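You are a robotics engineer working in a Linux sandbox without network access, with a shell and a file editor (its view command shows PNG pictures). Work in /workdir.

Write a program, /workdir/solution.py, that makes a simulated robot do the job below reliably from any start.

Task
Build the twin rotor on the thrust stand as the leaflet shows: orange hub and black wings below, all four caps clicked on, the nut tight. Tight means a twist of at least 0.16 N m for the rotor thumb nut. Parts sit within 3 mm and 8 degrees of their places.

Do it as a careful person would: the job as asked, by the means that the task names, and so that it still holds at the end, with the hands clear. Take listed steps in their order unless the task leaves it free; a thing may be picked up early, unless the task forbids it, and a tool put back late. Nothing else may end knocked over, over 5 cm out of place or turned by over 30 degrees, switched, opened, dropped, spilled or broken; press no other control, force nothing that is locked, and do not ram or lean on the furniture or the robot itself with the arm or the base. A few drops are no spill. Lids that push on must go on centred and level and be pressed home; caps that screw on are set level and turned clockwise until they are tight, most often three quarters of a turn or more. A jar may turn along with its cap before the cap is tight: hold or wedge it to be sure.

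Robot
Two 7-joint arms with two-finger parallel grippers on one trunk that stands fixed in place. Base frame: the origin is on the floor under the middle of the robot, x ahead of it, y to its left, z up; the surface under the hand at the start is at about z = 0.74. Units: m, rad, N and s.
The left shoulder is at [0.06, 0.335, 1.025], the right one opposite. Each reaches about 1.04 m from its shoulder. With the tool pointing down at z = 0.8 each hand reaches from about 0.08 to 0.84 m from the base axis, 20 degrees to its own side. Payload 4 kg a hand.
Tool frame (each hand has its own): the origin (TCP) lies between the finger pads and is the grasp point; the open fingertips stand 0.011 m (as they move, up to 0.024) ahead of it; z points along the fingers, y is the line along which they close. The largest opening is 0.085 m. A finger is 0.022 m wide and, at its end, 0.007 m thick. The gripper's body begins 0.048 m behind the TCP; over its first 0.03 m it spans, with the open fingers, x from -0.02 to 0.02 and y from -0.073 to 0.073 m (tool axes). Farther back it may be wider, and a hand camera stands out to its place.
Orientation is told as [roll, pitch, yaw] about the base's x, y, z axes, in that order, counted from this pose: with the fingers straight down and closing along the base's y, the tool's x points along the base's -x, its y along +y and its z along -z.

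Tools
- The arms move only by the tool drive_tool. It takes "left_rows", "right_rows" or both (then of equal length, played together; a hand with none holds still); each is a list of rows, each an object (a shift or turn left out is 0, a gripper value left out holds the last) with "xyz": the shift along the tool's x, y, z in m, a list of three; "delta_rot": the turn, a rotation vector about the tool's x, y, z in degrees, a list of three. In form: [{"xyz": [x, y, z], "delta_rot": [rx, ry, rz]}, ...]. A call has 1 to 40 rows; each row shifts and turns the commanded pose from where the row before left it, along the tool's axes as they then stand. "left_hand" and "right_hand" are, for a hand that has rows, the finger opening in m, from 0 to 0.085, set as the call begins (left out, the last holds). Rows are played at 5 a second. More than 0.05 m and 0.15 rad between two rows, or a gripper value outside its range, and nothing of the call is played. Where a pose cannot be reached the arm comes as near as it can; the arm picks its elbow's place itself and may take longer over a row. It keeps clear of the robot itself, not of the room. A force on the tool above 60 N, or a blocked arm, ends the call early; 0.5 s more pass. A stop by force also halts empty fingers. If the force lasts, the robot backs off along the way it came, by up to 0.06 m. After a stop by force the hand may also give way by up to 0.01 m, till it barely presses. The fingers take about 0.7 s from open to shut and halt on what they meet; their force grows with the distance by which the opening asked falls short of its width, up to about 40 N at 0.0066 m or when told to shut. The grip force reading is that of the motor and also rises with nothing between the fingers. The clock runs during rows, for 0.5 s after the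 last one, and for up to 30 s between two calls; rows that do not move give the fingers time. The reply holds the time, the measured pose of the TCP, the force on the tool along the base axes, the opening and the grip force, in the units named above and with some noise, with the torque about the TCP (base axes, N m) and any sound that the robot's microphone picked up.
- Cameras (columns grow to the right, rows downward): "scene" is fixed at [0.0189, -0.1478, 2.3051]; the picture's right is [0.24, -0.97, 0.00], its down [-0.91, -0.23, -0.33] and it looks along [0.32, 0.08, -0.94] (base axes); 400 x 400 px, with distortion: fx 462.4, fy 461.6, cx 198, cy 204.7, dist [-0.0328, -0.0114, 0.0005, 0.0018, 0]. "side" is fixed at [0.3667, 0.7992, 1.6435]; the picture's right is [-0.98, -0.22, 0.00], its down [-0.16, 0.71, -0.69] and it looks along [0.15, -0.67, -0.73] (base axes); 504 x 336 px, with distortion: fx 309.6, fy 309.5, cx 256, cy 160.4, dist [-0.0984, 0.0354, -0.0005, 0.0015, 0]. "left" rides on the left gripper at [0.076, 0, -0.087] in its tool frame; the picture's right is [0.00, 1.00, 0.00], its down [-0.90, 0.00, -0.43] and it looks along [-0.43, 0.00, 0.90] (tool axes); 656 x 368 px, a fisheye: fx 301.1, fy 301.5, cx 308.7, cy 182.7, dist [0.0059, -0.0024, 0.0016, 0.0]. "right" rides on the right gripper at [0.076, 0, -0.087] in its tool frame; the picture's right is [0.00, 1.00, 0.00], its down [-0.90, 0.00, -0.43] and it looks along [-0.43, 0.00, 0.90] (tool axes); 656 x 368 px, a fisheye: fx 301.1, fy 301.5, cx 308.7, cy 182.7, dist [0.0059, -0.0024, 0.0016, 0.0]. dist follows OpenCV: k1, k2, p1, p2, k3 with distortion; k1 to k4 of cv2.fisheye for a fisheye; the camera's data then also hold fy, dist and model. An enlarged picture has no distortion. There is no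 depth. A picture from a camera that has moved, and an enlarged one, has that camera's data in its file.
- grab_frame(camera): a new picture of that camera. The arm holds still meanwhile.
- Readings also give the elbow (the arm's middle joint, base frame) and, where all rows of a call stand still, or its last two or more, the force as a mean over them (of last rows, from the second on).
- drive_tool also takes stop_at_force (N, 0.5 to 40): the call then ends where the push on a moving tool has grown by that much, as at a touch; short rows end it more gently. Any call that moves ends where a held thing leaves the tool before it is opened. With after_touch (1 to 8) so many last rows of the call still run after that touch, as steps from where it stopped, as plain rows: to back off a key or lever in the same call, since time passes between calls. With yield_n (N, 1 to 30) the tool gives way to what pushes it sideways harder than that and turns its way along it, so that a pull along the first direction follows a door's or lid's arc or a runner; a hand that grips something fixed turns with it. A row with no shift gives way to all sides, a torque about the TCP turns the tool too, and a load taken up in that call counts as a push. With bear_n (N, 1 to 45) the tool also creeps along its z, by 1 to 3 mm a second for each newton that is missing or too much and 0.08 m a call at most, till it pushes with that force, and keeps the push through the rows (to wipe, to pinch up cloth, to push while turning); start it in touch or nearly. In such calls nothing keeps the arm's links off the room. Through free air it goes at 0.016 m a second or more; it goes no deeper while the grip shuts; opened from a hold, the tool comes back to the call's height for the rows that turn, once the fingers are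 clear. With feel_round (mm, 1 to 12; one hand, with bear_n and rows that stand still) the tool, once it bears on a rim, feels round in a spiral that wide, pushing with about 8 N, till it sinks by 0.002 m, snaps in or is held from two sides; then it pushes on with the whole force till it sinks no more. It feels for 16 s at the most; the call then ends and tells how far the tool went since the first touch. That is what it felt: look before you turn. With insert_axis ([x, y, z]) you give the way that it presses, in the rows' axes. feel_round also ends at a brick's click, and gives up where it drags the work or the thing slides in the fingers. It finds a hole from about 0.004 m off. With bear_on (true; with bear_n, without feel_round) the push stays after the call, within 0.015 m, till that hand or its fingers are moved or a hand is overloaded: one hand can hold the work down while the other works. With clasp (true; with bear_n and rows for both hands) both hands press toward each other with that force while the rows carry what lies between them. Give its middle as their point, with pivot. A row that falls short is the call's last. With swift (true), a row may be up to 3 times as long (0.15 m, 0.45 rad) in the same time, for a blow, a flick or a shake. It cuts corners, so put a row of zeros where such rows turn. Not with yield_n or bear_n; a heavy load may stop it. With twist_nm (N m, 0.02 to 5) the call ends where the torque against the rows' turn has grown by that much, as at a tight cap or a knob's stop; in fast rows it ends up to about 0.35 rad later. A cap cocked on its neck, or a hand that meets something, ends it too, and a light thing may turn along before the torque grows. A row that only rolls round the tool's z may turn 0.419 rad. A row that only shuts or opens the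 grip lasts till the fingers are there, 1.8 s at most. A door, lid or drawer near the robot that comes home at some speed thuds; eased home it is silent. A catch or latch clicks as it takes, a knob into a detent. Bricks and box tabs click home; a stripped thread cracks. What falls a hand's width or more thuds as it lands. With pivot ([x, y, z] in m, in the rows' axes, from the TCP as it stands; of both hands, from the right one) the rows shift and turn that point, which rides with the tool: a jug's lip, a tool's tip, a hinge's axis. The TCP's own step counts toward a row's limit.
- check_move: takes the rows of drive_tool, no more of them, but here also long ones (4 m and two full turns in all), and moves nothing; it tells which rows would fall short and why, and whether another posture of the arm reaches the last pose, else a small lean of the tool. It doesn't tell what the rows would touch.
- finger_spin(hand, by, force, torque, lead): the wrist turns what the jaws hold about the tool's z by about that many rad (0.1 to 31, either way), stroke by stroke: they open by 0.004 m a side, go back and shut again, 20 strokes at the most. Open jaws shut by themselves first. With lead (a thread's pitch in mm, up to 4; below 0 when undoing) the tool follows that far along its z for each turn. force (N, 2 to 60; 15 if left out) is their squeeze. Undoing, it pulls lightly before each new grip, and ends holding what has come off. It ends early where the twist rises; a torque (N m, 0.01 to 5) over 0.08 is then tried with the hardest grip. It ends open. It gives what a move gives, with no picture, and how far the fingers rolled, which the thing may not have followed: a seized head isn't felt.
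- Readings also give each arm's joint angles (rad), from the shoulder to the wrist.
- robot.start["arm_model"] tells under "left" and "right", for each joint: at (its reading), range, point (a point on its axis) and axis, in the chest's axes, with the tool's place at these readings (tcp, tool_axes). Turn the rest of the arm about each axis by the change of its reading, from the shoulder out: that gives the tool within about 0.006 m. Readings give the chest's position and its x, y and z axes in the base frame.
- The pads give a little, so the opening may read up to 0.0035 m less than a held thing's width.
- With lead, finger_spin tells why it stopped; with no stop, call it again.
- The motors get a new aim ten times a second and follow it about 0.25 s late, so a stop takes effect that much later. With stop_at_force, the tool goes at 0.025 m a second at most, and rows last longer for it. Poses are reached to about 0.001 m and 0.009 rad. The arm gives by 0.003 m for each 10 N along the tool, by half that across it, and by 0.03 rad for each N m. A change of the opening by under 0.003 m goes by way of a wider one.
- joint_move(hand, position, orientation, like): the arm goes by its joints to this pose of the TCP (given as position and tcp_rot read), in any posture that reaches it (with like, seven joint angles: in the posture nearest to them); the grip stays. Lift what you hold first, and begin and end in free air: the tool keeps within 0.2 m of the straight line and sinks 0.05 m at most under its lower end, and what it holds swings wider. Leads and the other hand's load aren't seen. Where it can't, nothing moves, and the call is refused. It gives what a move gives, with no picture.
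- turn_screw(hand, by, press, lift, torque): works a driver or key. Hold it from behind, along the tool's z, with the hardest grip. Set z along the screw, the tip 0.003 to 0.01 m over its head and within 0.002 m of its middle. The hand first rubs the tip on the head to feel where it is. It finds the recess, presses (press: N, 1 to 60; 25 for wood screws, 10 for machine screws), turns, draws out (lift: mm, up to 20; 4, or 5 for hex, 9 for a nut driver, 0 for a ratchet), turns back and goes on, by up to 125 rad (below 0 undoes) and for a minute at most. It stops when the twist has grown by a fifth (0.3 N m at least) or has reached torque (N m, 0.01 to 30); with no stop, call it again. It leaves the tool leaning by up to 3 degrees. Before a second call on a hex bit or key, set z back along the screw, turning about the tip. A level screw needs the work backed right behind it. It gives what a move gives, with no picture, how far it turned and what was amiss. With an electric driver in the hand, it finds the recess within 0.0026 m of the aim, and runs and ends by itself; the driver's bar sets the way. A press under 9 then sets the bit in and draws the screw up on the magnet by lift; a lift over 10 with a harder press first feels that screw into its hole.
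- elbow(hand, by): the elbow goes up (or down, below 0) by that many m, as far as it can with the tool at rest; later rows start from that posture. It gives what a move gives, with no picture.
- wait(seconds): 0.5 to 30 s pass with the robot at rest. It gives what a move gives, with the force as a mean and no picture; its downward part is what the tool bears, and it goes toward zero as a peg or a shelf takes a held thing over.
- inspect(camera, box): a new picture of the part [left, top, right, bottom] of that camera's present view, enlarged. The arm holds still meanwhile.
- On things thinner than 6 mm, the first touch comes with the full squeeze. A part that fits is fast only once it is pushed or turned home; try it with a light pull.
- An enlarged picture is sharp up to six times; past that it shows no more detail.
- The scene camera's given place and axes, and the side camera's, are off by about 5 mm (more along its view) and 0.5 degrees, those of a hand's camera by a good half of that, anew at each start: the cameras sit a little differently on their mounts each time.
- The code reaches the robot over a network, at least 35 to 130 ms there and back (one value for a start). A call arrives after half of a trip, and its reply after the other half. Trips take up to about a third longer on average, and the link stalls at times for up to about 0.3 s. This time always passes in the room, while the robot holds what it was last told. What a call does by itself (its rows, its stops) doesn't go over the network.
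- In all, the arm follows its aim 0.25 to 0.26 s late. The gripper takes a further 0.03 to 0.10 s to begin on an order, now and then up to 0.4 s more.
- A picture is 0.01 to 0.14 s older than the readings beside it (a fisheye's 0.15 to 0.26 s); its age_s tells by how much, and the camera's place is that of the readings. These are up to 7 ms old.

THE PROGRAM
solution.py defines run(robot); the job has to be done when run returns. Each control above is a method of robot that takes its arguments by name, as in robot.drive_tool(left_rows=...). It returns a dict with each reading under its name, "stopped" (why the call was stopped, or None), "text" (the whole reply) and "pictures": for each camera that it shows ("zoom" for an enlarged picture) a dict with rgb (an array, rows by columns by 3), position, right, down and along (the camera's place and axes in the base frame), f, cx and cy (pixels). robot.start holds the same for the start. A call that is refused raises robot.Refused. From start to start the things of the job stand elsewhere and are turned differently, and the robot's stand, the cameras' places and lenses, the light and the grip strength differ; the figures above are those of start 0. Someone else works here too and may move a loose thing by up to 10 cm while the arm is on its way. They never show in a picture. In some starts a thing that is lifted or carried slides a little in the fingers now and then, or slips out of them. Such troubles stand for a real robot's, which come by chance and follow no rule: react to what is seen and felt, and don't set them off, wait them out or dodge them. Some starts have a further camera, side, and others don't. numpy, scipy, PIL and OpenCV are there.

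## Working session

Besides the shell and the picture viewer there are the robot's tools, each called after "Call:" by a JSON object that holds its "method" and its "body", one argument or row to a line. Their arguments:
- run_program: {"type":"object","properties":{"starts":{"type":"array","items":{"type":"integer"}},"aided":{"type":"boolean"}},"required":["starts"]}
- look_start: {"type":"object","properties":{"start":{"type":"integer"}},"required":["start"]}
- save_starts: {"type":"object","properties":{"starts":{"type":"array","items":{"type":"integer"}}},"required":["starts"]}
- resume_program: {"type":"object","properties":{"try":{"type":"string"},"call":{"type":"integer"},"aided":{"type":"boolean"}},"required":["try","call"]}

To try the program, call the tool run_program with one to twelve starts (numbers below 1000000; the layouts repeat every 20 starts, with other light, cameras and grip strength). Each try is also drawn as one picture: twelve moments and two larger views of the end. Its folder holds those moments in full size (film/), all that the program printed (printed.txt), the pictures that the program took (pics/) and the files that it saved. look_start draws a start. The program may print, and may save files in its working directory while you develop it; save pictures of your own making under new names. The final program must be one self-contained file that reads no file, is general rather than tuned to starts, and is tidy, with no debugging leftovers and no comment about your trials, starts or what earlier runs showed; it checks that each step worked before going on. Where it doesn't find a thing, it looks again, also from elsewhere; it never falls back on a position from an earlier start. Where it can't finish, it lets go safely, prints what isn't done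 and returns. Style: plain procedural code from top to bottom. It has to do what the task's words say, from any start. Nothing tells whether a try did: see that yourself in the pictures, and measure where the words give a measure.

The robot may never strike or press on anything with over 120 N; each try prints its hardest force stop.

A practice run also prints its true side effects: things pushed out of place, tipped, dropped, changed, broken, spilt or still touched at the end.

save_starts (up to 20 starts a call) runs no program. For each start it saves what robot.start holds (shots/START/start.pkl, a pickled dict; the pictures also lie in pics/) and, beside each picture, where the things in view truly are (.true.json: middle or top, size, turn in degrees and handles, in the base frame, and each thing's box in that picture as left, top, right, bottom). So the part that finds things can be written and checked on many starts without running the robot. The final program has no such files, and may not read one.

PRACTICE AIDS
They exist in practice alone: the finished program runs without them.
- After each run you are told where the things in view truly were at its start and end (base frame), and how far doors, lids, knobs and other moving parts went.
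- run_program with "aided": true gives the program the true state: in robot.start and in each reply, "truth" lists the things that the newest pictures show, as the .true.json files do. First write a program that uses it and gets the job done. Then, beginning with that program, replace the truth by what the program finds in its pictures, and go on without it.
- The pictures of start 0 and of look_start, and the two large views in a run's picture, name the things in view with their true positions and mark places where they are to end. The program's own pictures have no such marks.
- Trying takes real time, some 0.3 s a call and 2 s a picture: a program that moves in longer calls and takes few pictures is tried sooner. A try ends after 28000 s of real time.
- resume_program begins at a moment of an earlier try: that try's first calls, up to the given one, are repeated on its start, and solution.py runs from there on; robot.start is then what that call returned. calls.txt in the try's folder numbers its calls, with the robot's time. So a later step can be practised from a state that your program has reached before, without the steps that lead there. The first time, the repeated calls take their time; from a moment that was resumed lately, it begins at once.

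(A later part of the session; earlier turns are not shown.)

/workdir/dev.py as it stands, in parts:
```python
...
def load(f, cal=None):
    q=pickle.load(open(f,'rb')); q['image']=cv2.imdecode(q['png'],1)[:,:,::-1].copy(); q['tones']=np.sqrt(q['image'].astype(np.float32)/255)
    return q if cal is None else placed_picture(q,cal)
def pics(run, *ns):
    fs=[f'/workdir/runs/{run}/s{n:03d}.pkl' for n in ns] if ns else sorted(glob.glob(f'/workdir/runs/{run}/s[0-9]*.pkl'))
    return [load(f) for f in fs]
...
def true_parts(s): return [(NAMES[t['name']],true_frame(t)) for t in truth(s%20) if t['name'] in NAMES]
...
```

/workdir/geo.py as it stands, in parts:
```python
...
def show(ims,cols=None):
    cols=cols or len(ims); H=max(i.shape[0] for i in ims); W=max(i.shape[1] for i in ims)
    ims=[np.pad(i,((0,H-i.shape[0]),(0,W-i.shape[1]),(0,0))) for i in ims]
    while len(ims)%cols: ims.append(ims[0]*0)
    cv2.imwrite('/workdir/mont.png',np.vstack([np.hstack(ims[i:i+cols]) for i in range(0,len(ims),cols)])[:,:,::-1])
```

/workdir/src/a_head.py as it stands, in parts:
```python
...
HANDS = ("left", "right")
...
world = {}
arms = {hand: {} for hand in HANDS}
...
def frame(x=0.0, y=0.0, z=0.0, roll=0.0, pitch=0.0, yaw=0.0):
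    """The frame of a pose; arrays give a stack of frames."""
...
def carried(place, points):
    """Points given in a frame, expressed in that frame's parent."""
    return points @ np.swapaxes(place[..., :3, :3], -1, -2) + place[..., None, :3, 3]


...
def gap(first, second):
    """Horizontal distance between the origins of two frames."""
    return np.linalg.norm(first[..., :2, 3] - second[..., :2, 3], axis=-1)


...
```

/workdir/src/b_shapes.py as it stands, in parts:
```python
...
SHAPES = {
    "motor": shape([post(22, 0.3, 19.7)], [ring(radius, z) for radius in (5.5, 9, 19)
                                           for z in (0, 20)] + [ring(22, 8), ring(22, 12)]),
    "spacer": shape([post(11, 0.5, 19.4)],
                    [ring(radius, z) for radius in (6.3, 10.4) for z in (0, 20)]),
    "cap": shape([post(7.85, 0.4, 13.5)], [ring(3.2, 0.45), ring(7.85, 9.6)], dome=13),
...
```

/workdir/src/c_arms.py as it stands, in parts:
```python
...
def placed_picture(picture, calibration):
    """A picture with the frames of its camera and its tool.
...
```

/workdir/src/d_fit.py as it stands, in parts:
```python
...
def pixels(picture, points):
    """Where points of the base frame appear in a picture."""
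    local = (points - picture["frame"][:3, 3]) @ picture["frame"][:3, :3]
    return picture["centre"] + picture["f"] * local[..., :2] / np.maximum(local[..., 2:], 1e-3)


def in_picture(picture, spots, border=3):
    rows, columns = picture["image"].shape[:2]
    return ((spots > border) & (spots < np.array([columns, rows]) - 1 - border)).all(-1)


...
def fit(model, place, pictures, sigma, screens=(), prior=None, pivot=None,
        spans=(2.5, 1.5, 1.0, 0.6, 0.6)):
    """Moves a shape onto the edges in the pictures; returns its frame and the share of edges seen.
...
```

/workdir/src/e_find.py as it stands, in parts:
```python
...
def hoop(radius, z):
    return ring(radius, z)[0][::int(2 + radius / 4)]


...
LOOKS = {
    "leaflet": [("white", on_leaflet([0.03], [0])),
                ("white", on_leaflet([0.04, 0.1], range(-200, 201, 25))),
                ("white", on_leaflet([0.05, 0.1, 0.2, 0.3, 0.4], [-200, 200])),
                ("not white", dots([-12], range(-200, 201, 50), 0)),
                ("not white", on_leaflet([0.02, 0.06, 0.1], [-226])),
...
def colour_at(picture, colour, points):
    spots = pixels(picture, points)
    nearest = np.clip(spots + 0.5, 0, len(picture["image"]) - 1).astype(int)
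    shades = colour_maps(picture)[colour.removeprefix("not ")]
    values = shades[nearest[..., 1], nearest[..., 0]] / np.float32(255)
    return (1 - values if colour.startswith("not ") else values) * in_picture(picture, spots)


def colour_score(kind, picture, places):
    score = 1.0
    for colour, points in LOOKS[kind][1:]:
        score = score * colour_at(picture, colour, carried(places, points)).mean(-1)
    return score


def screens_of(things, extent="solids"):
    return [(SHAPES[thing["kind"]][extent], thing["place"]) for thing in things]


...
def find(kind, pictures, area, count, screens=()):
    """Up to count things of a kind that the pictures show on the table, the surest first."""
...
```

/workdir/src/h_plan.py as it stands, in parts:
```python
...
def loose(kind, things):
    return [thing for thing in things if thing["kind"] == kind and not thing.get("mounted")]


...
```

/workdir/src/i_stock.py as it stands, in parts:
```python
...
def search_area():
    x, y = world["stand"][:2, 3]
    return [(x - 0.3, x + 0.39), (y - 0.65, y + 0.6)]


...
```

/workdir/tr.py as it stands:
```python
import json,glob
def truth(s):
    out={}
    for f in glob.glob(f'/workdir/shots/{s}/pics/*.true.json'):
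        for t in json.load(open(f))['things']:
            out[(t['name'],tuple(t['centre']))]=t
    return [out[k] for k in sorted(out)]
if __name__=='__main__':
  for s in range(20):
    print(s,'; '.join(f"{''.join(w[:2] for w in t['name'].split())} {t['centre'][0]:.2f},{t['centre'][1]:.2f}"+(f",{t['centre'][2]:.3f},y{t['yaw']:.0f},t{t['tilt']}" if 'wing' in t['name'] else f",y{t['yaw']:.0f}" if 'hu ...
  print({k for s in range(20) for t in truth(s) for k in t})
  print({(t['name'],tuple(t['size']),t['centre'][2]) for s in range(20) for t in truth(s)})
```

View /workdir/runs/032_start31/film.png

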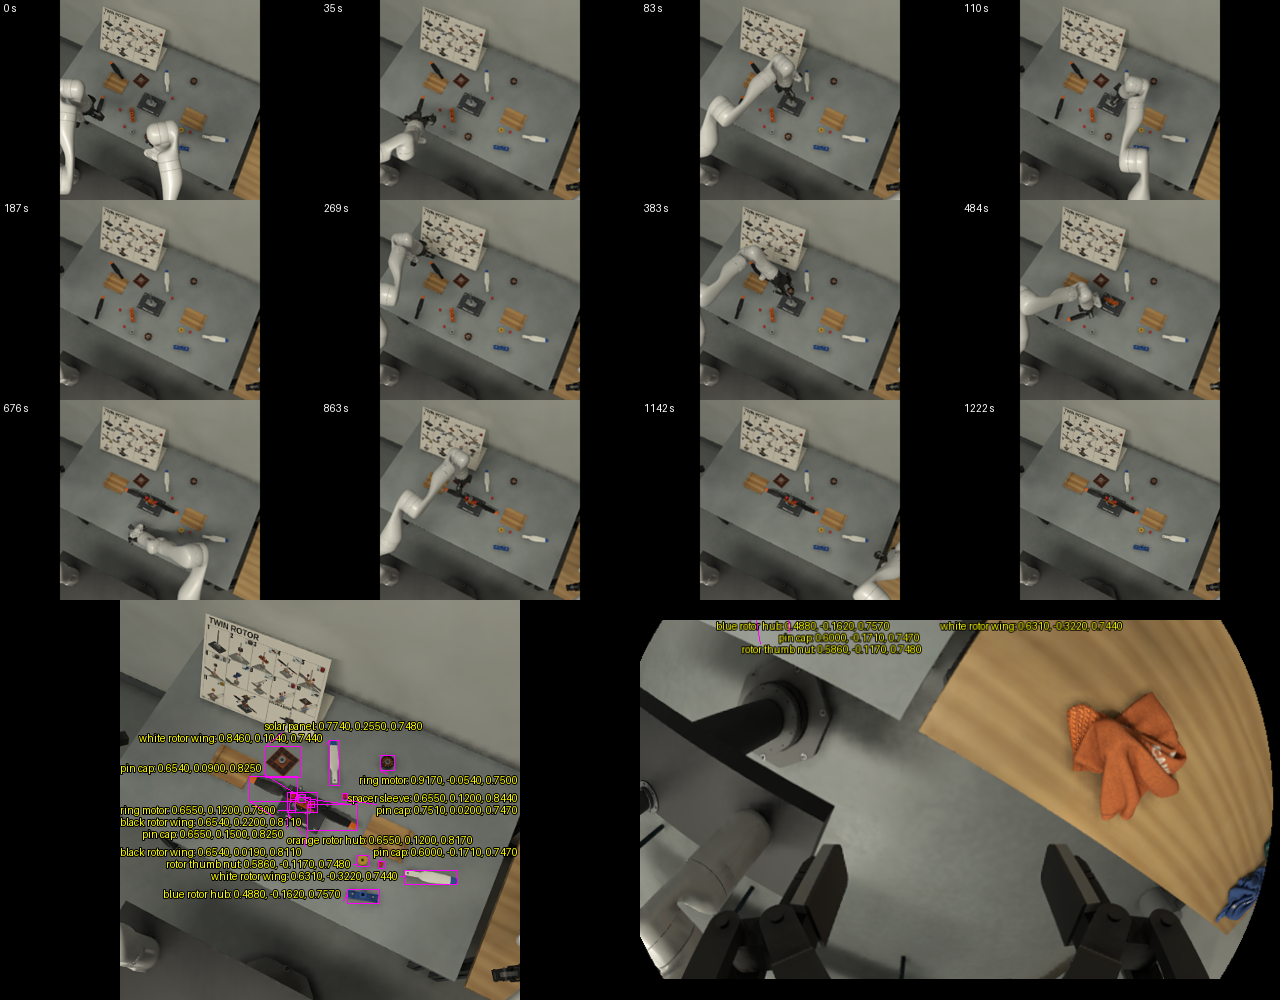

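```bash
cd /workdir && cat > v2.py <<'E'
from dev import *
run='032_start31'
W,A,_,_=pickle.load(open(f'runs/{run}/state01.pkl','rb')); world.update(W)
for h in HANDS: arms[h].update(A[h])
P=[placed_picture(p,arms[p['hand']]['calibration']) for p in pics(run,*range(1,11),*range(21,31))]
pl=frame(.917,-.054,.74); ims=[]
for i,p in enumerate(P):
    u,v=pixels(p,carried(pl,np.array([[0,0,.01]])))[0]
    if in_picture(p,np.array([u,v]),20):
        print(i,p['image'].shape,round(u),round(v),'score %.2f'%colour_score('motor',p,pl),[round(float(colour_at(p,c,carried(pl,pts)).mean()),2) for c,pts in LOOKS['motor']], round(fit(SHAPES['motor'],pl,[p],[2,2,.3,0,0,0])[1],2))
        ims.append(cv2.resize(cv2.getRectSubPix(p['image'],(60,60),(u,v)),None,fx=5,fy=5,interpolation=cv2.INTER_CUBIC))
ims+= [cv2.resize(P[i]['image'],(300,300)) for i in (2,4,7,9,11,14,16,19)]
show(ims,4)
E
python v2.py; for s in $(seq 0 19); do python - <<E
import sys; sys.path.insert(0,'/workdir')
from tr import truth
T=truth($s); st=[t for t in T if 'stand' in t['name']]
print($s,[ (t['name'],t['centre'][:2]) for t in T if t['centre'][0]>0.8 and 'leaflet' not in t['name']])
E
done
```

```text
2 (656, 656, 3) 34 82 score 0.26 [1.0, 1.0, 1.0, 1.0, 0.26] 0.79
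4 (656, 656, 3) 28 254 score 0.28 [0.98, 1.0, 0.7, 1.0, 0.4] 0.87
7 (656, 656, 3) 592 197 score 0.00 [1.0, 1.0, 0.9, 1.0, 0.0] 0.87
9 (656, 656, 3) 552 271 score 0.06 [1.0, 1.0, 0.7, 1.0, 0.09] 0.86
12 (656, 656, 3) 502 446 score 0.00 [1.0, 0.0, 1.0, 1.0, 1.0] 0.0
17 (656, 656, 3) 138 392 score 0.13 [1.0, 1.0, 0.79, 1.0, 0.17] 0.87
0 []
1 []
2 [('solar panel', [0.812, -0.099])]
3 []
4 []
5 [('solar panel', [0.805, 0.035])]
6 [('solar panel', [0.823, -0.103])]
7 []
8 [('solar panel', [0.86, -0.17])]
9 []
10 []
11 [('ring motor', [0.917, -0.054]), ('white rotor wing', [0.846, 0.104])]
12 []
13 []
14 []
15 [('solar panel', [0.854, 0.027])]
16 [('rotor thumb nut', [0.825, -0.142]), ('solar panel', [0.82, -0.019])]
17 []
18 []
19 []
```

View /workdir/mont.png

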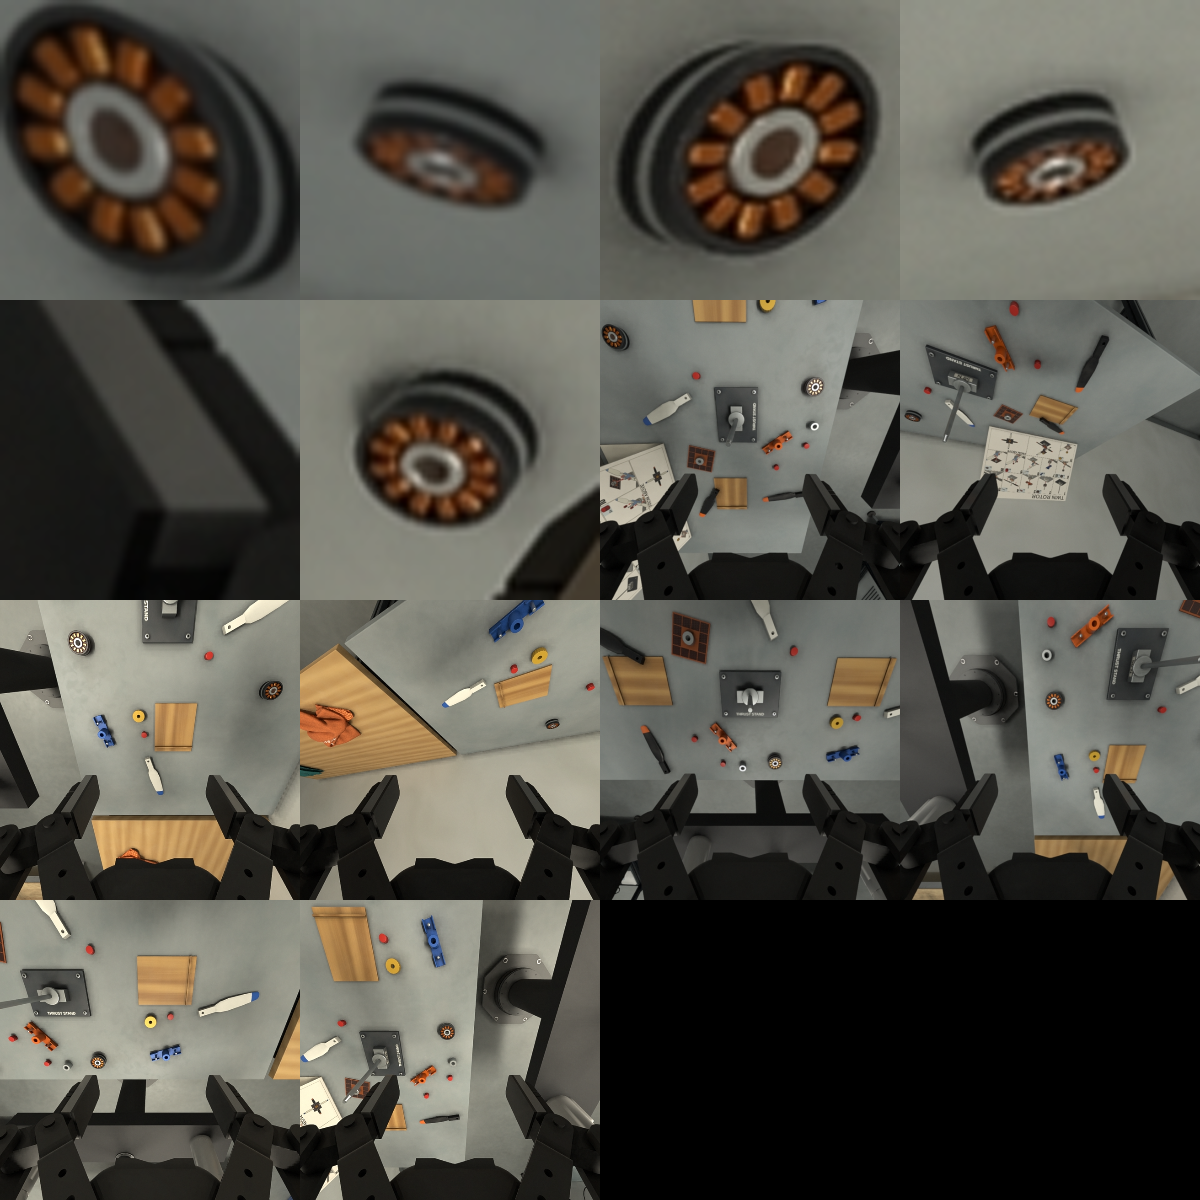

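```bash
cd /workdir && cat > m2.py <<'E'
from dev import *
import os
base=LOOKS['motor'][:4]
V={'old':LOOKS['motor'],'none':base,'metal':base+[('metal',hoop(7.2,20))],'notcoil':base+[('not coil',hoop(7,20))]}
for run in sorted(glob.glob('runs/03[02]_*')+glob.glob('runs/029_*')):
    run=run[5:]; s=int(run.split('start')[1])
    W,A,_,_=pickle.load(open(f'runs/{run}/state01.pkl','rb')); world.update(W); world['doubts']=[]
    for h in HANDS: arms[h].update(A[h])
    P=[placed_picture(p,arms[p['hand']]['calibration']) for p in pics(run,*range(1,11))]
    scr=screens_of([t for t in world['things'] if t['kind']=='stand'],'bulk')+screens_of(loose('leaflet',world['things']))
    T=[T for k,T in true_parts(s) if k=='motor']; out=[]
    for name,L in V.items():
        LOOKS['motor']=L
        F=find('motor',P,search_area(),3,scr)
        tr=[max([f['score'] for f in F if gap(f['place'],t)<.005],default=0) for t in T]
        fa=max([f['score'] for f in F if all(gap(f['place'],t)>.005 for t in T)],default=0)
        out.append('%s %.2f %.2f f%.2f'%(name,*tr,fa))
    print(run,' | '.join(out),flush=True)
E
python m2.py
```

```text
029_start22 old 0.75 0.78 f0.00 | none 0.75 0.78 f0.25 | metal 0.75 0.78 f0.00 | notcoil 0.70 0.67 f0.16
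029_start25 old 0.82 0.72 f0.00 | none 0.83 0.79 f0.21 | metal 0.83 0.79 f0.00 | notcoil 0.82 0.75 f0.00
029_start27 old 0.76 0.75 f0.00 | none 0.76 0.75 f0.19 | metal 0.75 0.75 f0.00 | notcoil 0.61 0.65 f0.00
029_start29 old 0.61 0.61 f0.00 | none 0.66 0.61 f0.21 | metal 0.59 0.60 f0.00 | notcoil 0.56 0.50 f0.00
029_start30 old 0.65 0.68 f0.00 | none 0.67 0.68 f0.24 | metal 0.67 0.68 f0.00 | notcoil 0.57 0.65 f0.00
029_start33 old 0.79 0.74 f0.00 | none 0.79 0.74 f0.18 | metal 0.79 0.74 f0.00 | notcoil 0.77 0.66 f0.00
029_start34 old 0.80 0.68 f0.00 | none 0.80 0.70 f0.21 | metal 0.80 0.65 f0.00 | notcoil 0.77 0.53 f0.00
029_start35 old 0.70 0.65 f0.16 | none 0.70 0.70 f0.23 | metal 0.69 0.66 f0.16 | notcoil 0.61 0.54 f0.16
030_start20 old 0.73 0.74 f0.00 | none 0.73 0.74 f0.22 | metal 0.73 0.74 f0.00 | notcoil 0.69 0.71 f0.00
030_start21 old 0.70 0.78 f0.00 | none 0.80 0.79 f0.24 | metal 0.78 0.79 f0.00 | notcoil 0.67 0.75 f0.00
030_start23 old 0.67 0.64 f0.15 | none 0.67 0.64 f0.26 | metal 0.67 0.64 f0.00 | notcoil 0.64 0.58 f0.00
030_start26 old 0.80 0.74 f0.00 | none 0.80 0.76 f0.25 | metal 0.80 0.76 f0.00 | notcoil 0.71 0.67 f0.00
030_start32 old 0.67 0.69 f0.00 | none 0.67 0.75 f0.17 | metal 0.67 0.75 f0.00 | notcoil 0.64 0.67 f0.00
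030_start36 old 0.77 0.79 f0.00 | none 0.78 0.79 f0.24 | metal 0.77 0.77 f0.00 | notcoil 0.68 0.64 f0.00
030_start38 old 0.57 0.61 f0.00 | none 0.78 0.72 f0.21 | metal 0.77 0.72 f0.00 | notcoil 0.64 0.68 f0.17
030_start39 old 0.62 0.64 f0.00 | none 0.62 0.64 f0.20 | metal 0.62 0.64 f0.00 | notcoil 0.57 0.59 f0.00
032_start24 old 0.70 0.80 f0.00 | none 0.70 0.80 f0.23 | metal 0.69 0.79 f0.00 | notcoil 0.65 0.72 f0.00
032_start28 old 0.44 0.75 f0.15 | none 0.72 0.66 f0.25 | metal 0.72 0.75 f0.00 | notcoil 0.68 0.72 f0.17
032_start31 old 0.66 0.25 f0.00 | none 0.68 0.73 f0.22 | metal 0.68 0.70 f0.00 | notcoil 0.68 0.50 f0.00
032_start36 old 0.76 0.76 f0.00 | none 0.76 0.76 f0.20 | metal 0.74 0.74 f0.00 | notcoil 0.65 0.59 f0.00
032_start37 old 0.72 0.70 f0.16 | none 0.72 0.70 f0.21 | metal 0.71 0.70 f0.00 | notcoil 0.61 0.69 f0.16
032_start38 old 0.61 0.64 f0.17 | none 0.77 0.72 f0.20 | metal 0.75 0.72 f0.00 | notcoil 0.63 0.66 f0.16
032_start43 old 0.74 0.74 f0.00 | none 0.74 0.74 f0.20 | metal 0.74 0.74 f0.00 | notcoil 0.72 0.70 f0.00
032_start56 old 0.69 0.73 f0.00 | none 0.71 0.73 f0.22 | metal 0.70 0.72 f0.00 | notcoil 0.61 0.53 f0.00
```

```bash
cd /workdir && wc -l src/*.py && cat mk.sh && cat src/a_head.py && cat src/i_stock.py
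```

```text
    91 src/a_head.py
   166 src/b_shapes.py
   134 src/c_arms.py
   152 src/d_fit.py
   226 src/e_find.py
   110 src/e_pose.py
   220 src/f_reach.py
    88 src/g_calibrate.py
   330 src/h_plan.py
   215 src/i_stock.py
   568 src/j_work.py
  2300 total
#!/bin/bash
cd /workdir
if [ $# -eq 0 ]; then cat src/*.py | grep -v '# dev$' > solution.py; else cat src/*.py "$@" > solution.py; fi
python -m py_compile solution.py && wc -l solution.py
"""Builds the twin rotor on the thrust stand, in the order of the leaflet.

The hand cameras survey the table and are calibrated on the stand's four screws. Each part is
then located by fitting its edges, gripped, measured again in the fingers, lowered onto the
shaft or its pin under force control, and checked in a picture before the next one is taken.

A pose is [x, y, z, roll, pitch, yaw]; a frame is a 4 x 4 matrix. A part's own frame has its
origin at the bottom of its bore. Units are m, rad and N.
"""
import cv2
import numpy as np
from scipy import ndimage
from scipy.optimize import least_squares
from scipy.spatial import Delaunay, KDTree
from scipy.spatial.transform import Rotation

MM = 0.001
DEG = np.pi / 180
HANDS = ("left", "right")
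SIDE = {"left": 1, "right": -1}
TABLE = 0.74

world = {}
arms = {hand: {} for hand in HANDS}


# ---------------------------------------------------------------- frames

def wrap(angle, period=2 * np.pi):
    return (angle + period / 2) % period - period / 2


def unit(vectors):
    return vectors / (np.linalg.norm(vectors, axis=-1, keepdims=True) + 1e-12)


def frame(x=0.0, y=0.0, z=0.0, roll=0.0, pitch=0.0, yaw=0.0):
    """The frame of a pose; arrays give a stack of frames."""
    values = np.stack(np.broadcast_arrays(x, y, z, roll, pitch, yaw), -1).astype(float)
    result = np.zeros(values.shape[:-1] + (4, 4))
    turns = Rotation.from_euler("xyz", values[..., 3:].reshape(-1, 3)).as_matrix()
    result[..., :3, :3] = turns.reshape(values.shape[:-1] + (3, 3))
    result[..., :3, 3] = values[..., :3]
    result[..., 3, 3] = 1
    return result


def inverse(place):
    return np.linalg.inv(place)


def carried(place, points):
    """Points given in a frame, expressed in that frame's parent."""
    return points @ np.swapaxes(place[..., :3, :3], -1, -2) + place[..., None, :3, 3]


def heading(place):
    return np.arctan2(place[..., 1, 0], place[..., 0, 0])


def lean(place):
    return np.arccos(np.clip(place[..., 2, 2], -1, 1))


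def gap(first, second):
    """Horizontal distance between the origins of two frames."""
    return np.linalg.norm(first[..., :2, 3] - second[..., :2, 3], axis=-1)


FINGERS_DOWN = np.diag([-1.0, 1.0, -1.0, 1.0])


def tool_frame(pose):
    return frame(*np.moveaxis(np.asarray(pose, float), -1, 0)) @ FINGERS_DOWN


def tool_pose(place, yaw_near=0.0):
    """The pose of a tool frame, with the yaw wound to lie nearest to yaw_near."""
    turned = place @ FINGERS_DOWN
    angles = (np.arctan2(turned[..., 2, 1], turned[..., 2, 2]),
              -np.arcsin(np.clip(turned[..., 2, 0], -1, 1)),
              yaw_near + wrap(heading(turned) - yaw_near))
    return np.concatenate([place[..., :3, 3], np.stack(angles, -1)], -1)


def shifted(pose, dx=0.0, dy=0.0, dz=0.0):
    result = np.array(pose, float)
    result[..., 0] += dx
    result[..., 1] += dy
    result[..., 2] += dz
    return result


# ---------------------------------------------------------------- taking stock

# Two rounds of viewpoints for the left hand, mirrored for the right: x, y, pitch and yaw (degrees).
VIEWPOINTS = [[(0.38, 0.40, 0, 90), (0.62, 0.40, 0, 90), (0.62, 0.10, 0, 90), (0.38, 0.10, 0, 90),
               (0.40, 0.25, -40, 25)],
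              [(0.58, 0.50, 0, 180), (0.62, 0.12, 0, 180), (0.63, 0.28, 0, 270),
               (0.38, 0.28, 0, 270), (0.45, 0.02, 0, 270)]]


def survey(robot, viewpoints):
    """Wide pictures of the table, by one hand after the other."""
    pictures = []
    for hand, arm in arms.items():
        for x, y, pitch, yaw in viewpoints:
            pose = np.array([x, y * SIDE[hand], 1.07, 0, pitch * DEG, yaw * DEG * SIDE[hand]])
            drive(robot, hand, [pose], rest=2, opening=0.085)
            pictures.append(snap(robot, hand, (arm["tool"] @ MOUNT @ [0, 0, 1, 1])[:3], 1))
        if "grey" not in arm:
            arm["grey"] = table_grey(pictures[-len(viewpoints):-1])
        park(robot, hand)
    return pictures


def screens_near(thing):
    return screens_of(other for other in without(thing, world["things"])
                      if other["kind"] != "wall" and gap(other["place"], thing["place"]) < 0.3)


def find_stand(robot, pictures):
    """Finds the stand and calibrates both hand cameras on it; tells whether that worked."""
    world["things"] = find("stand", pictures, [(0.3, 0.85), (-0.3, 0.3)], 1)
    for hand in HANDS:
        calibrated = bool(world["things"]) and calibrate(robot, hand, world["things"][0]["place"])
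        park(robot, hand)
        if not calibrated:
            return False
        log(hand, arms[hand]["calibration"] * 1000, fmt(arms[hand]["stand"]))  # dev
    x, y = np.mean([arm["stand"][:2, 3] for arm in arms.values()], 0)
    stand = world["stand"] = frame(x, y, TABLE, yaw=wrap(heading(arms["left"]["stand"]), np.pi))
    world["things"] = [{"kind": "stand", "place": stand, "mounted": True},
                       {"kind": "wall", "place": stand}]
    return True


def search_area():
    x, y = world["stand"][:2, 3]
    return [(x - 0.3, x + 0.39), (y - 0.65, y + 0.6)]


def steps_done():
    return sum("base" in thing for thing in world["things"])


def still_wanted():
    return [kind for kind, _, _ in STEPS[steps_done():]]


def known_before(part, before):
    """The earlier record of a part that hasn't moved since, or else None."""
    kind = part["kind"]
    for old in loose(kind, before):
        if gap(level_frame(kind, old["place"]), level_frame(kind, part["place"])) < 0.006:
            turn = wrap(heading(old["place"]) - heading(part["place"]), PERIOD[kind] or DEG)
            return old if abs(turn) < 8 * DEG else None
    return None


def find_things(pictures, before):
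    """Finds what lies round the stand; tells whether all parts still to go on are among it."""
    area, wanted = search_area(), still_wanted()
    mounted = [thing for thing in world["things"] if thing.get("mounted")]
    screens = screens_of(mounted, "bulk")
    leaflet = (loose("leaflet", world["things"])
               or find("leaflet", pictures, [(area[0][0] + 0.35, area[0][1]), area[1]], 1, screens))
    screens += screens_of(leaflet)
    things = mounted + loose("wall", world["things"]) + leaflet
    things += find("rest", pictures, area, 2, screens)
    for kind in dict.fromkeys(wanted):
        things += find(kind, pictures, area, wanted.count(kind), screens)
    world["things"] = things
    log("; ".join("%s %.2f %s" % (t["kind"], t["score"], (t["place"][:2, 3] * 1000).round()) for t in things if "score" in t and not t.get("mounted")))  # dev
    corners = [carried(thing["place"], SHAPES[thing["kind"]]["corners"])[:, :2]
               for thing in things if thing["kind"] != "wall" and thing.get("score", 1) > 0.4]
    world.setdefault("table", Delaunay(np.vstack(corners)))
    sure = [thing["kind"] for thing in things if thing["kind"] in TIPS and not thing.get("mounted")
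            and (thing["score"] > 0.4 or known_before(thing, before))]
    return bool(leaflet) and all(sure.count(kind) == wanted.count(kind) for kind in wanted)


def portrait(robot, hand, kind, place, margin=0.012):
    """A picture of a part and its close surroundings."""
    size = np.linalg.norm(np.ptp(SHAPES[kind]["corners"], axis=0))
    return snap(robot, hand, centre_of(kind, place), size / 2 + margin)


def look_from_four_sides(robot, part, first_yaw):
    """Close pictures of a part and what is round it."""
    kind, others = part["kind"], without(part, world["things"])
    centre = centre_of(kind, part["place"])
    hand = "left" if centre[1] > 0 else "right"
    poses = np.vstack([view_poses(hand, centre, distance, tilt * DEG,
                                  np.arange(first_yaw, 360, 20) * DEG)
                       for distance, tilt in ((0.24, 0), (0.24, 20), (0.34, 0))])
    paths = paths_through(hand, poses, poses, poses)[:, :3]
    cost = (strain(hand, paths) + 3 * blindness(paths, part, others) + (poses[:, 2] > TABLE + 0.16)
            + hand_crowding(tool_frame(along_paths(paths, 4)), 0.085, others))
    pictures = []
    for pose in varied_views(poses, cost, 4):
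        change_view(robot, hand, pose)
        pictures.append(portrait(robot, hand, kind, part["place"], 0.03))
    park(robot, hand)
    return pictures


def examine(robot, part):
    """Notes how a roughly known part lies, if it is there; a close call gets a second look."""
    kind, rough, pictures = part["kind"], part["place"], []
    others = world["things"] = without(part, world["things"])
    for first_yaw in (0, 10):
        pictures += look_from_four_sides(robot, part, first_yaw)
        proof, share, place, runner_up = identify(kind, rough, pictures, screens_near(part))
        if proof < 40 or runner_up < 0.94 * proof:
            break
    log("   examined", kind, fmt(rough), "->", fmt(place), "lean %.0f" % (lean(place) / DEG), "%.0f %.2f, next %.0f, %d pictures" % (proof, share, runner_up, len(pictures)))  # dev
    if proof < 40 or share < 0.6 or overlap(kind, place, loose(kind, others)):
        world["doubts"].append((kind, rough))
        return False
    others.append({"kind": kind, "place": unrolled(place) if "wing" in kind else place})
    return True


def account_for(robot, kind, before, pictures):
    """Examines the parts of a kind that are new in their places, and searches for missing ones."""
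    for part in loose(kind, world["things"]):
        if old := known_before(part, before):
            part["place"] = old["place"]
        else:
            examine(robot, part)
    wanted = still_wanted().count(kind)
    if len(loose(kind, world["things"])) < wanted:
        spots = [old["place"] for old in loose(kind, before)]
        spots += strays(kind, pictures, search_area(), world["things"])
        spots = [spot for spot in spots if not doubts_about(kind, spot)
                 and not overlap(kind, spot, loose(kind, world["things"]))]
        for spot in spots[:4]:
            if len(loose(kind, world["things"])) < wanted:
                examine(robot, {"kind": kind, "place": spot})


def hubs_on():
    return [thing for thing in world["things"] if "hub" in thing["kind"] and thing.get("mounted")]


def riders(hub):
    return [thing for thing in world["things"] if thing.get("base") == hub["kind"]]


def apart_from(hub):
    return [thing for thing in without(hub, world["things"]) if thing.get("base") != hub["kind"]]


def about_shaft(turns):
    return world["stand"] @ frame(yaw=turns) @ inverse(world["stand"])


def turn_hub(hub, place):
    """Notes a new frame of a hub, which takes its wings and caps along."""
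    change = place @ inverse(hub["place"])
    for thing in [hub] + riders(hub):
        thing["place"] = change @ thing["place"]


def measure_rotor(hub, pictures):
    """Measures how far a hub has swung round on the shaft, and where its wings then are."""
    handle = (riders(hub) + [hub])[0]
    model = SHAPES[handle["kind"]]
    screens = screens_of(thing for thing in apart_from(hub) if thing.get("mounted"))
    reach, fits = 180 if len(riders(hub)) == 1 else 90, []
    for turn in range(-reach, reach, 30):
        places = about_shaft((turn + np.linspace(-15, 15, 51)) * DEG) @ handle["place"]
        guess = best_places(model, places, pictures, 2 * MM, screens)[0]
        fits.append(fit(model, guess, pictures, [0.5, 0.5, 1, 1, 1, 2], screens,
                        pivot=hub["place"], spans=(3, 2, 1.5, 1)))
    place, share = max(fits, key=lambda result: result[1])
    log("   rotor", hub["kind"], "was %.1f" % (askew(hub) / DEG), "turned by %.1f" % (wrap(heading(place) - heading(handle["place"])) / DEG), np.round([s for _, s in fits], 2))  # dev
    if share > 0.5:
        turn_hub(hub, hub["place"] @ frame(yaw=heading(place) - heading(handle["place"])))
    for wing in riders(hub)[:2]:
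        place, share = fit(model, wing["place"], pictures, [0.5, 1.5, 1, 2, 2, 2],
                           screens_near(wing), spans=(3, 2, 1.5, 1, 1))
        wing["place"] = place if share > 0.5 else wing["place"]
    log("   swings", [round(float(swing(wing) / DEG), 1) for wing in riders(hub)[:2]])  # dev


def take_stock(robot):
    """Finds all things anew, from further viewpoints if the first ones leave some out."""
    before, pictures = world["things"] if "table" in world else [], []
    for viewpoints in VIEWPOINTS:
        pictures += survey(robot, viewpoints)
        if "stand" in world or find_stand(robot, pictures):
            pictures = [placed_picture(shot, arms[shot["hand"]]["calibration"])
                        for shot in pictures]
            world.setdefault("first survey", [dict(shot, tones=None, colours=None)
                                              for shot in pictures])
            for hub in hubs_on():
                measure_rotor(hub, pictures)
            if find_things(pictures, before):
                break
    if "stand" not in world:
        raise Setback("the stand isn't to be seen")
    before = before or [thing for thing in world["things"] if thing.get("score", 0) > 0.4]
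    for kind in dict.fromkeys(still_wanted()):
        account_for(robot, kind, before, pictures)
```

```bash
cd /workdir && cat src/e_find.py
```

```text
# ---------------------------------------------------------------- finding things by their colours

def dots(xs, ys, z):
    return np.array([[x, y, z] for x in xs for y in ys]) * MM


def hoop(radius, z):
    return ring(radius, z)[0][::int(2 + radius / 4)]


def hub_looks(colour):
    return [(colour, dots([41], [0], 6)), (colour, hoop(8.3, 34)),
            (colour, dots([-43, -38, -18, 18, 38, 43], [-6, 0, 6], 8)),
            ("not " + colour, dots([-52, 52], [-5, 5], 3)),
            ("not " + colour, dots([-40, -30, 30, 40], [-20, 20], 6))]


def wing_looks(colour, tip):
    return [(tip, dots([140], [0], 5)), (tip, dots([134, 140, 146], [-4, 4], 7)),
            (colour, dots([55, 75, 95, 115, 124], [-8, 0, 8], 8)),
            (colour, dots([8, 16, 24, 32], [-3, 3], 11)),
            ("not " + tip, dots([135, 145, 156], [-17, 17], 5))]


def on_leaflet(ups, ys):
    return np.array([[148 * up, y, 264 * up] for up in ups for y in ys]) * MM


# What each thing looks like from above: patches of points with their colour.
LOOKS = {
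    "leaflet": [("white", on_leaflet([0.03], [0])),
                ("white", on_leaflet([0.04, 0.1], range(-200, 201, 25))),
                ("white", on_leaflet([0.05, 0.1, 0.2, 0.3, 0.4], [-200, 200])),
                ("not white", dots([-12], range(-200, 201, 50), 0)),
                ("not white", on_leaflet([0.02, 0.06, 0.1], [-226])),
                ("not white", on_leaflet([0.02, 0.06, 0.1], [226]))],
    "rest": [("wood", dots([0], [40], 5)), ("wood", dots([-62, 62], [-45, -20, 0, 20, 45], 5)),
             ("wood", dots([-40, -15, 15, 40], [-47, 47], 5)),
             ("not wood", dots([-78, 78], [-45, -20, 20, 45], 3)),
             ("not wood", dots([-55, -20, 20, 55], [-63, 63], 3))],
    "stand": [("black", dots([38], [0], 12)), ("black", dots([-50, 50], [-45, -20, 20, 45], 12)),
              ("black", dots([-25, 0, 25], [-69, 69], 12)), ("metal", dots([-7, 7], [-25, 25], 34)),
              ("not black", dots([-64, 64], [-60, -20, 20, 60], 3)),
              ("not black", dots([-40, 0, 40], [-84, 84], 3))],
    "panel": [("shade", dots([0], [0], 16)), ("metal", hoop(8.7, 16)),
              ("brown", dots([-32, -16, 0, 16, 32], [-32, 32], 3)),
              ("brown", dots([-32, 32], [-16, 0, 16], 3)), ("brown", hoop(20, 3))],
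    "orange hub": hub_looks("orange"),
    "blue hub": hub_looks("blue"),
    "motor": [("shade", dots([0], [0], 20)), ("coil", hoop(14, 20)), ("not coil", hoop(29, 8)),
              ("shade", hoop(21, 17)), ("not coil", dots([-3, 3], [-3, 3], 20))],
    "black wing": wing_looks("black", "orange"),
    "white wing": wing_looks("white", "blue"),
    "nut": [("yellow", dots([10], [0], 16)), ("yellow", hoop(12, 16)), ("not yellow", hoop(24, 8))],
    "cap": [("red", dots([0], [0], 14)), ("red", hoop(4.5, 14)), ("not red", hoop(15, 7))],
    "spacer": [("shade", dots([0], [0], 20)), ("shade", hoop(2.5, 20)), ("metal", hoop(8.3, 20)),
               ("not coil", hoop(15, 18)), ("not black", hoop(24, 8)), ("not white", hoop(17, 10))],
}
FURNITURE = ("stand", "leaflet", "rest", "wall")
# The turn after which a thing looks the same again; 0 for round things.
PERIOD = {"leaflet": 2 * np.pi, "rest": np.pi, "stand": np.pi, "panel": np.pi / 2,
          "orange hub": np.pi, "blue hub": np.pi, "black wing": 2 * np.pi, "white wing": 2 * np.pi,
          "motor": 0, "nut": 0, "cap": 0, "spacer": 0}


def table_grey(pictures):
    colours = np.vstack([picture["image"][:340:4, ::4].reshape(-1, 3) for picture in pictures])
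    plain = (colours.max(1) < 1.35 * colours.min(1)) & (colours.min(1) > 60)
    return np.percentile(colours[plain], 60, axis=0).astype(np.float32)


def colour_maps(picture):
    """For each colour, how well each pixel has it (0 to 255), in the light of the table's grey."""
    if "colours" not in picture:
        balanced = picture["image"] / arms[picture["hand"]]["grey"]
        hue, sat, value = cv2.split(cv2.cvtColor(balanced, cv2.COLOR_RGB2HSV))

        def ramp(values, zero, one):
            return np.clip((values - zero) / (one - zero), 0, 1)

        def tint(middle, width):
            return ramp(np.abs(wrap(hue - middle, 360)), width + 3, width)

        vivid, pale = ramp(sat, 0.25, 0.4), ramp(sat, 0.3, 0.15)
        corners = np.sqrt(np.abs(cv2.cornerMinEigenVal(np.sqrt(value), 15)))
        maps = {
            "red": tint(0, 7) * vivid * ramp(value, 0.4, 0.7), "yellow": tint(42, 5) * vivid,
            "orange": tint(18, 5) * vivid, "blue": tint(222, 12) * vivid,
            "wood": tint(34, 8) * ramp(sat, 0.2, 0.3),
            "brown": tint(13, 11) * ramp(sat, 0.08, 0.2),
            "coil": cv2.dilate(tint(23, 12) * ramp(sat, 0.15, 0.3), np.ones((3, 3))),
            "black": ramp(value, 0.85, 0.6) * pale, "white": ramp(value, 1.1, 1.35) * pale,
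            "shade": ramp(value, 1.0, 0.65), "metal": ramp(value, 0.45, 0.75) * pale,
            "busy": ramp(corners, 0.008, 0.05) * pale}
        picture["colours"] = {name: (255 * maps[name]).astype(np.uint8) for name in maps}
    return picture["colours"]


def colour_at(picture, colour, points):
    spots = pixels(picture, points)
    nearest = np.clip(spots + 0.5, 0, len(picture["image"]) - 1).astype(int)
    shades = colour_maps(picture)[colour.removeprefix("not ")]
    values = shades[nearest[..., 1], nearest[..., 0]] / np.float32(255)
    return (1 - values if colour.startswith("not ") else values) * in_picture(picture, spots)


def colour_score(kind, picture, places):
    score = 1.0
    for colour, points in LOOKS[kind][1:]:
        score = score * colour_at(picture, colour, carried(places, points)).mean(-1)
    return score


def screens_of(things, extent="solids"):
    return [(SHAPES[thing["kind"]][extent], thing["place"]) for thing in things]


def in_sight(picture, points, screens, swell=0.0):
    seen = in_picture(picture, pixels(picture, points))
    for solids, where in list(screens) + picture["screens"]:
        back = inverse(where)
        eye = carried(back, picture["frame"][None, :3, 3])[0]
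        seen[seen] = ~hidden(solids, carried(back, points[seen]), eye, swell)
    return seen


def colour_guesses(kind, picture, area, screens):
    """Scores and frames where the colours of a picture suggest the thing, within an area."""
    step = (5 if kind in FURNITURE else 2) * MM
    colour, (anchor,) = LOOKS[kind][0]
    xs, ys = np.meshgrid(np.arange(*area[0], step), np.arange(*area[1], step))
    seeds = np.c_[xs.ravel(), ys.ravel(), np.full(xs.size, TABLE + anchor[2])]
    seeds = seeds[colour_at(picture, colour, seeds) > 0.5]
    seeds = seeds[in_sight(picture, seeds, screens)]
    if kind == "panel":
        seeds = seeds[colour_at(picture, "brown", seeds[:, None] + hoop(25, -13)).mean(1) > 0.5]
    if not len(seeds):
        return []
    best, yaws = np.zeros(len(seeds)), np.zeros(len(seeds))
    places = np.tile(np.eye(4), (len(seeds), 1, 1))
    turns = (-25 * DEG, 26 * DEG) if kind == "leaflet" else (0, PERIOD[kind] or DEG)
    for yaw in np.arange(*turns, 5 * DEG):
        places[:] = frame(yaw=yaw)
        places[:, :3, 3] = seeds - places[0, :3, :3] @ anchor
        score = colour_score(kind, picture, places)
        yaws[score > best] = yaw
        best = np.maximum(best, score)
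    guesses = []
    while best.max() > 0.12 and len(guesses) < 8:
        index = best.argmax()
        guesses.append((best[index], frame(*seeds[index], yaw=yaws[index]) @ frame(*-anchor)))
        best[np.linalg.norm(seeds - seeds[index], axis=1) < 0.015] = 0
    return guesses


def looseness(kind):
    """How far (mm, degrees) a thing on the table may be from a first guess at it."""
    if "wing" in kind:
        return [5, 5, 5, 8, 5, 5]
    return [5, 5, 0.3, 0, 0, 5 if PERIOD[kind] else 0]


def unrolled(place, across=None):
    """A wing's frame turned about its root till its y axis lies along across, or else level."""
    across = np.cross([0, 0, 1], place[:3, 0]) if across is None else across
    across = unit(across * np.sign(across @ place[:3, 1]))
    up = unit(np.cross(place[:3, 0], across))
    root = frame(0.015, 0, ROOT_HEIGHT / 2)
    result = place @ root
    result[:3, :3] = np.transpose([np.cross(across, up), across, up])
    return result @ inverse(root)


def middle(kind, place):
    return place @ frame(0.07 if "wing" in kind else 0.0)


def overlap(kind, place, things):
    """Whether the middle of a thing would lie in or on one of some others."""
    point = carried(middle(kind, place), np.array([[0, 0, 0.006]]))
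    for thing in things:
        local = carried(inverse(thing["place"]), point)
        if distance_to(SHAPES[thing["kind"]]["bulk"], local)[0] < 0.005:
            return True
    return False


def doubts_about(kind, place):
    """How often a close look has failed to show a kind of thing at a place."""
    return sum(other == kind and gap(place, where) < 0.008 for other, where in world["doubts"])


def find(kind, pictures, area, count, screens=()):
    """Up to count things of a kind that the pictures show on the table, the surest first."""
    guesses = [guess for picture in (pictures if count else [])
               for guess in colour_guesses(kind, picture, area, screens)]
    found, tried = [], []
    for _, guess in sorted(guesses, key=lambda guess: -guess[0])[:12 + 6 * count]:
        sure = [thing for thing in found if thing["score"] > 0.55]
        if len(sure) == count:
            break
        if overlap(kind, guess, sure) or any(gap(guess, other) < 0.006 for other in tried):
            continue
        probes = carried(guess, np.vstack([points for _, points in LOOKS[kind]]))
        views = [picture for picture in pictures if in_sight(picture, probes, screens).mean() > 0.8]
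        start = guess
        if kind in FURNITURE:
            places = guess @ grid((24, 4), (24, 4), 0, 0, 0, (6, 3))
            start = best_places(SHAPES[kind], places, views, 4 * MM, screens)[0]
        for sigma in (looseness(kind), [5, 5, 0.05, 8, 2, 5]):
            place, share = fit(SHAPES[kind], start, views, sigma, screens,
                               spans=(5, 4, 3, 2, 1.5, 1))
            if place[2, 3] > TABLE - 0.003:
                break
        tried += [guess, place]
        if share:
            colours = np.mean([colour_score(kind, picture, place) ** 0.5 for picture in views])
            found.append({"kind": kind, "place": unrolled(place) if "wing" in kind else place,
                          "score": share * colours * 0.7 ** doubts_about(kind, place)})
    things = []
    for thing in sorted(found, key=lambda thing: -thing["score"]):
        if thing["score"] > 0.15 and not overlap(kind, thing["place"], things):
            things.append(thing)
    return things[:count]
```

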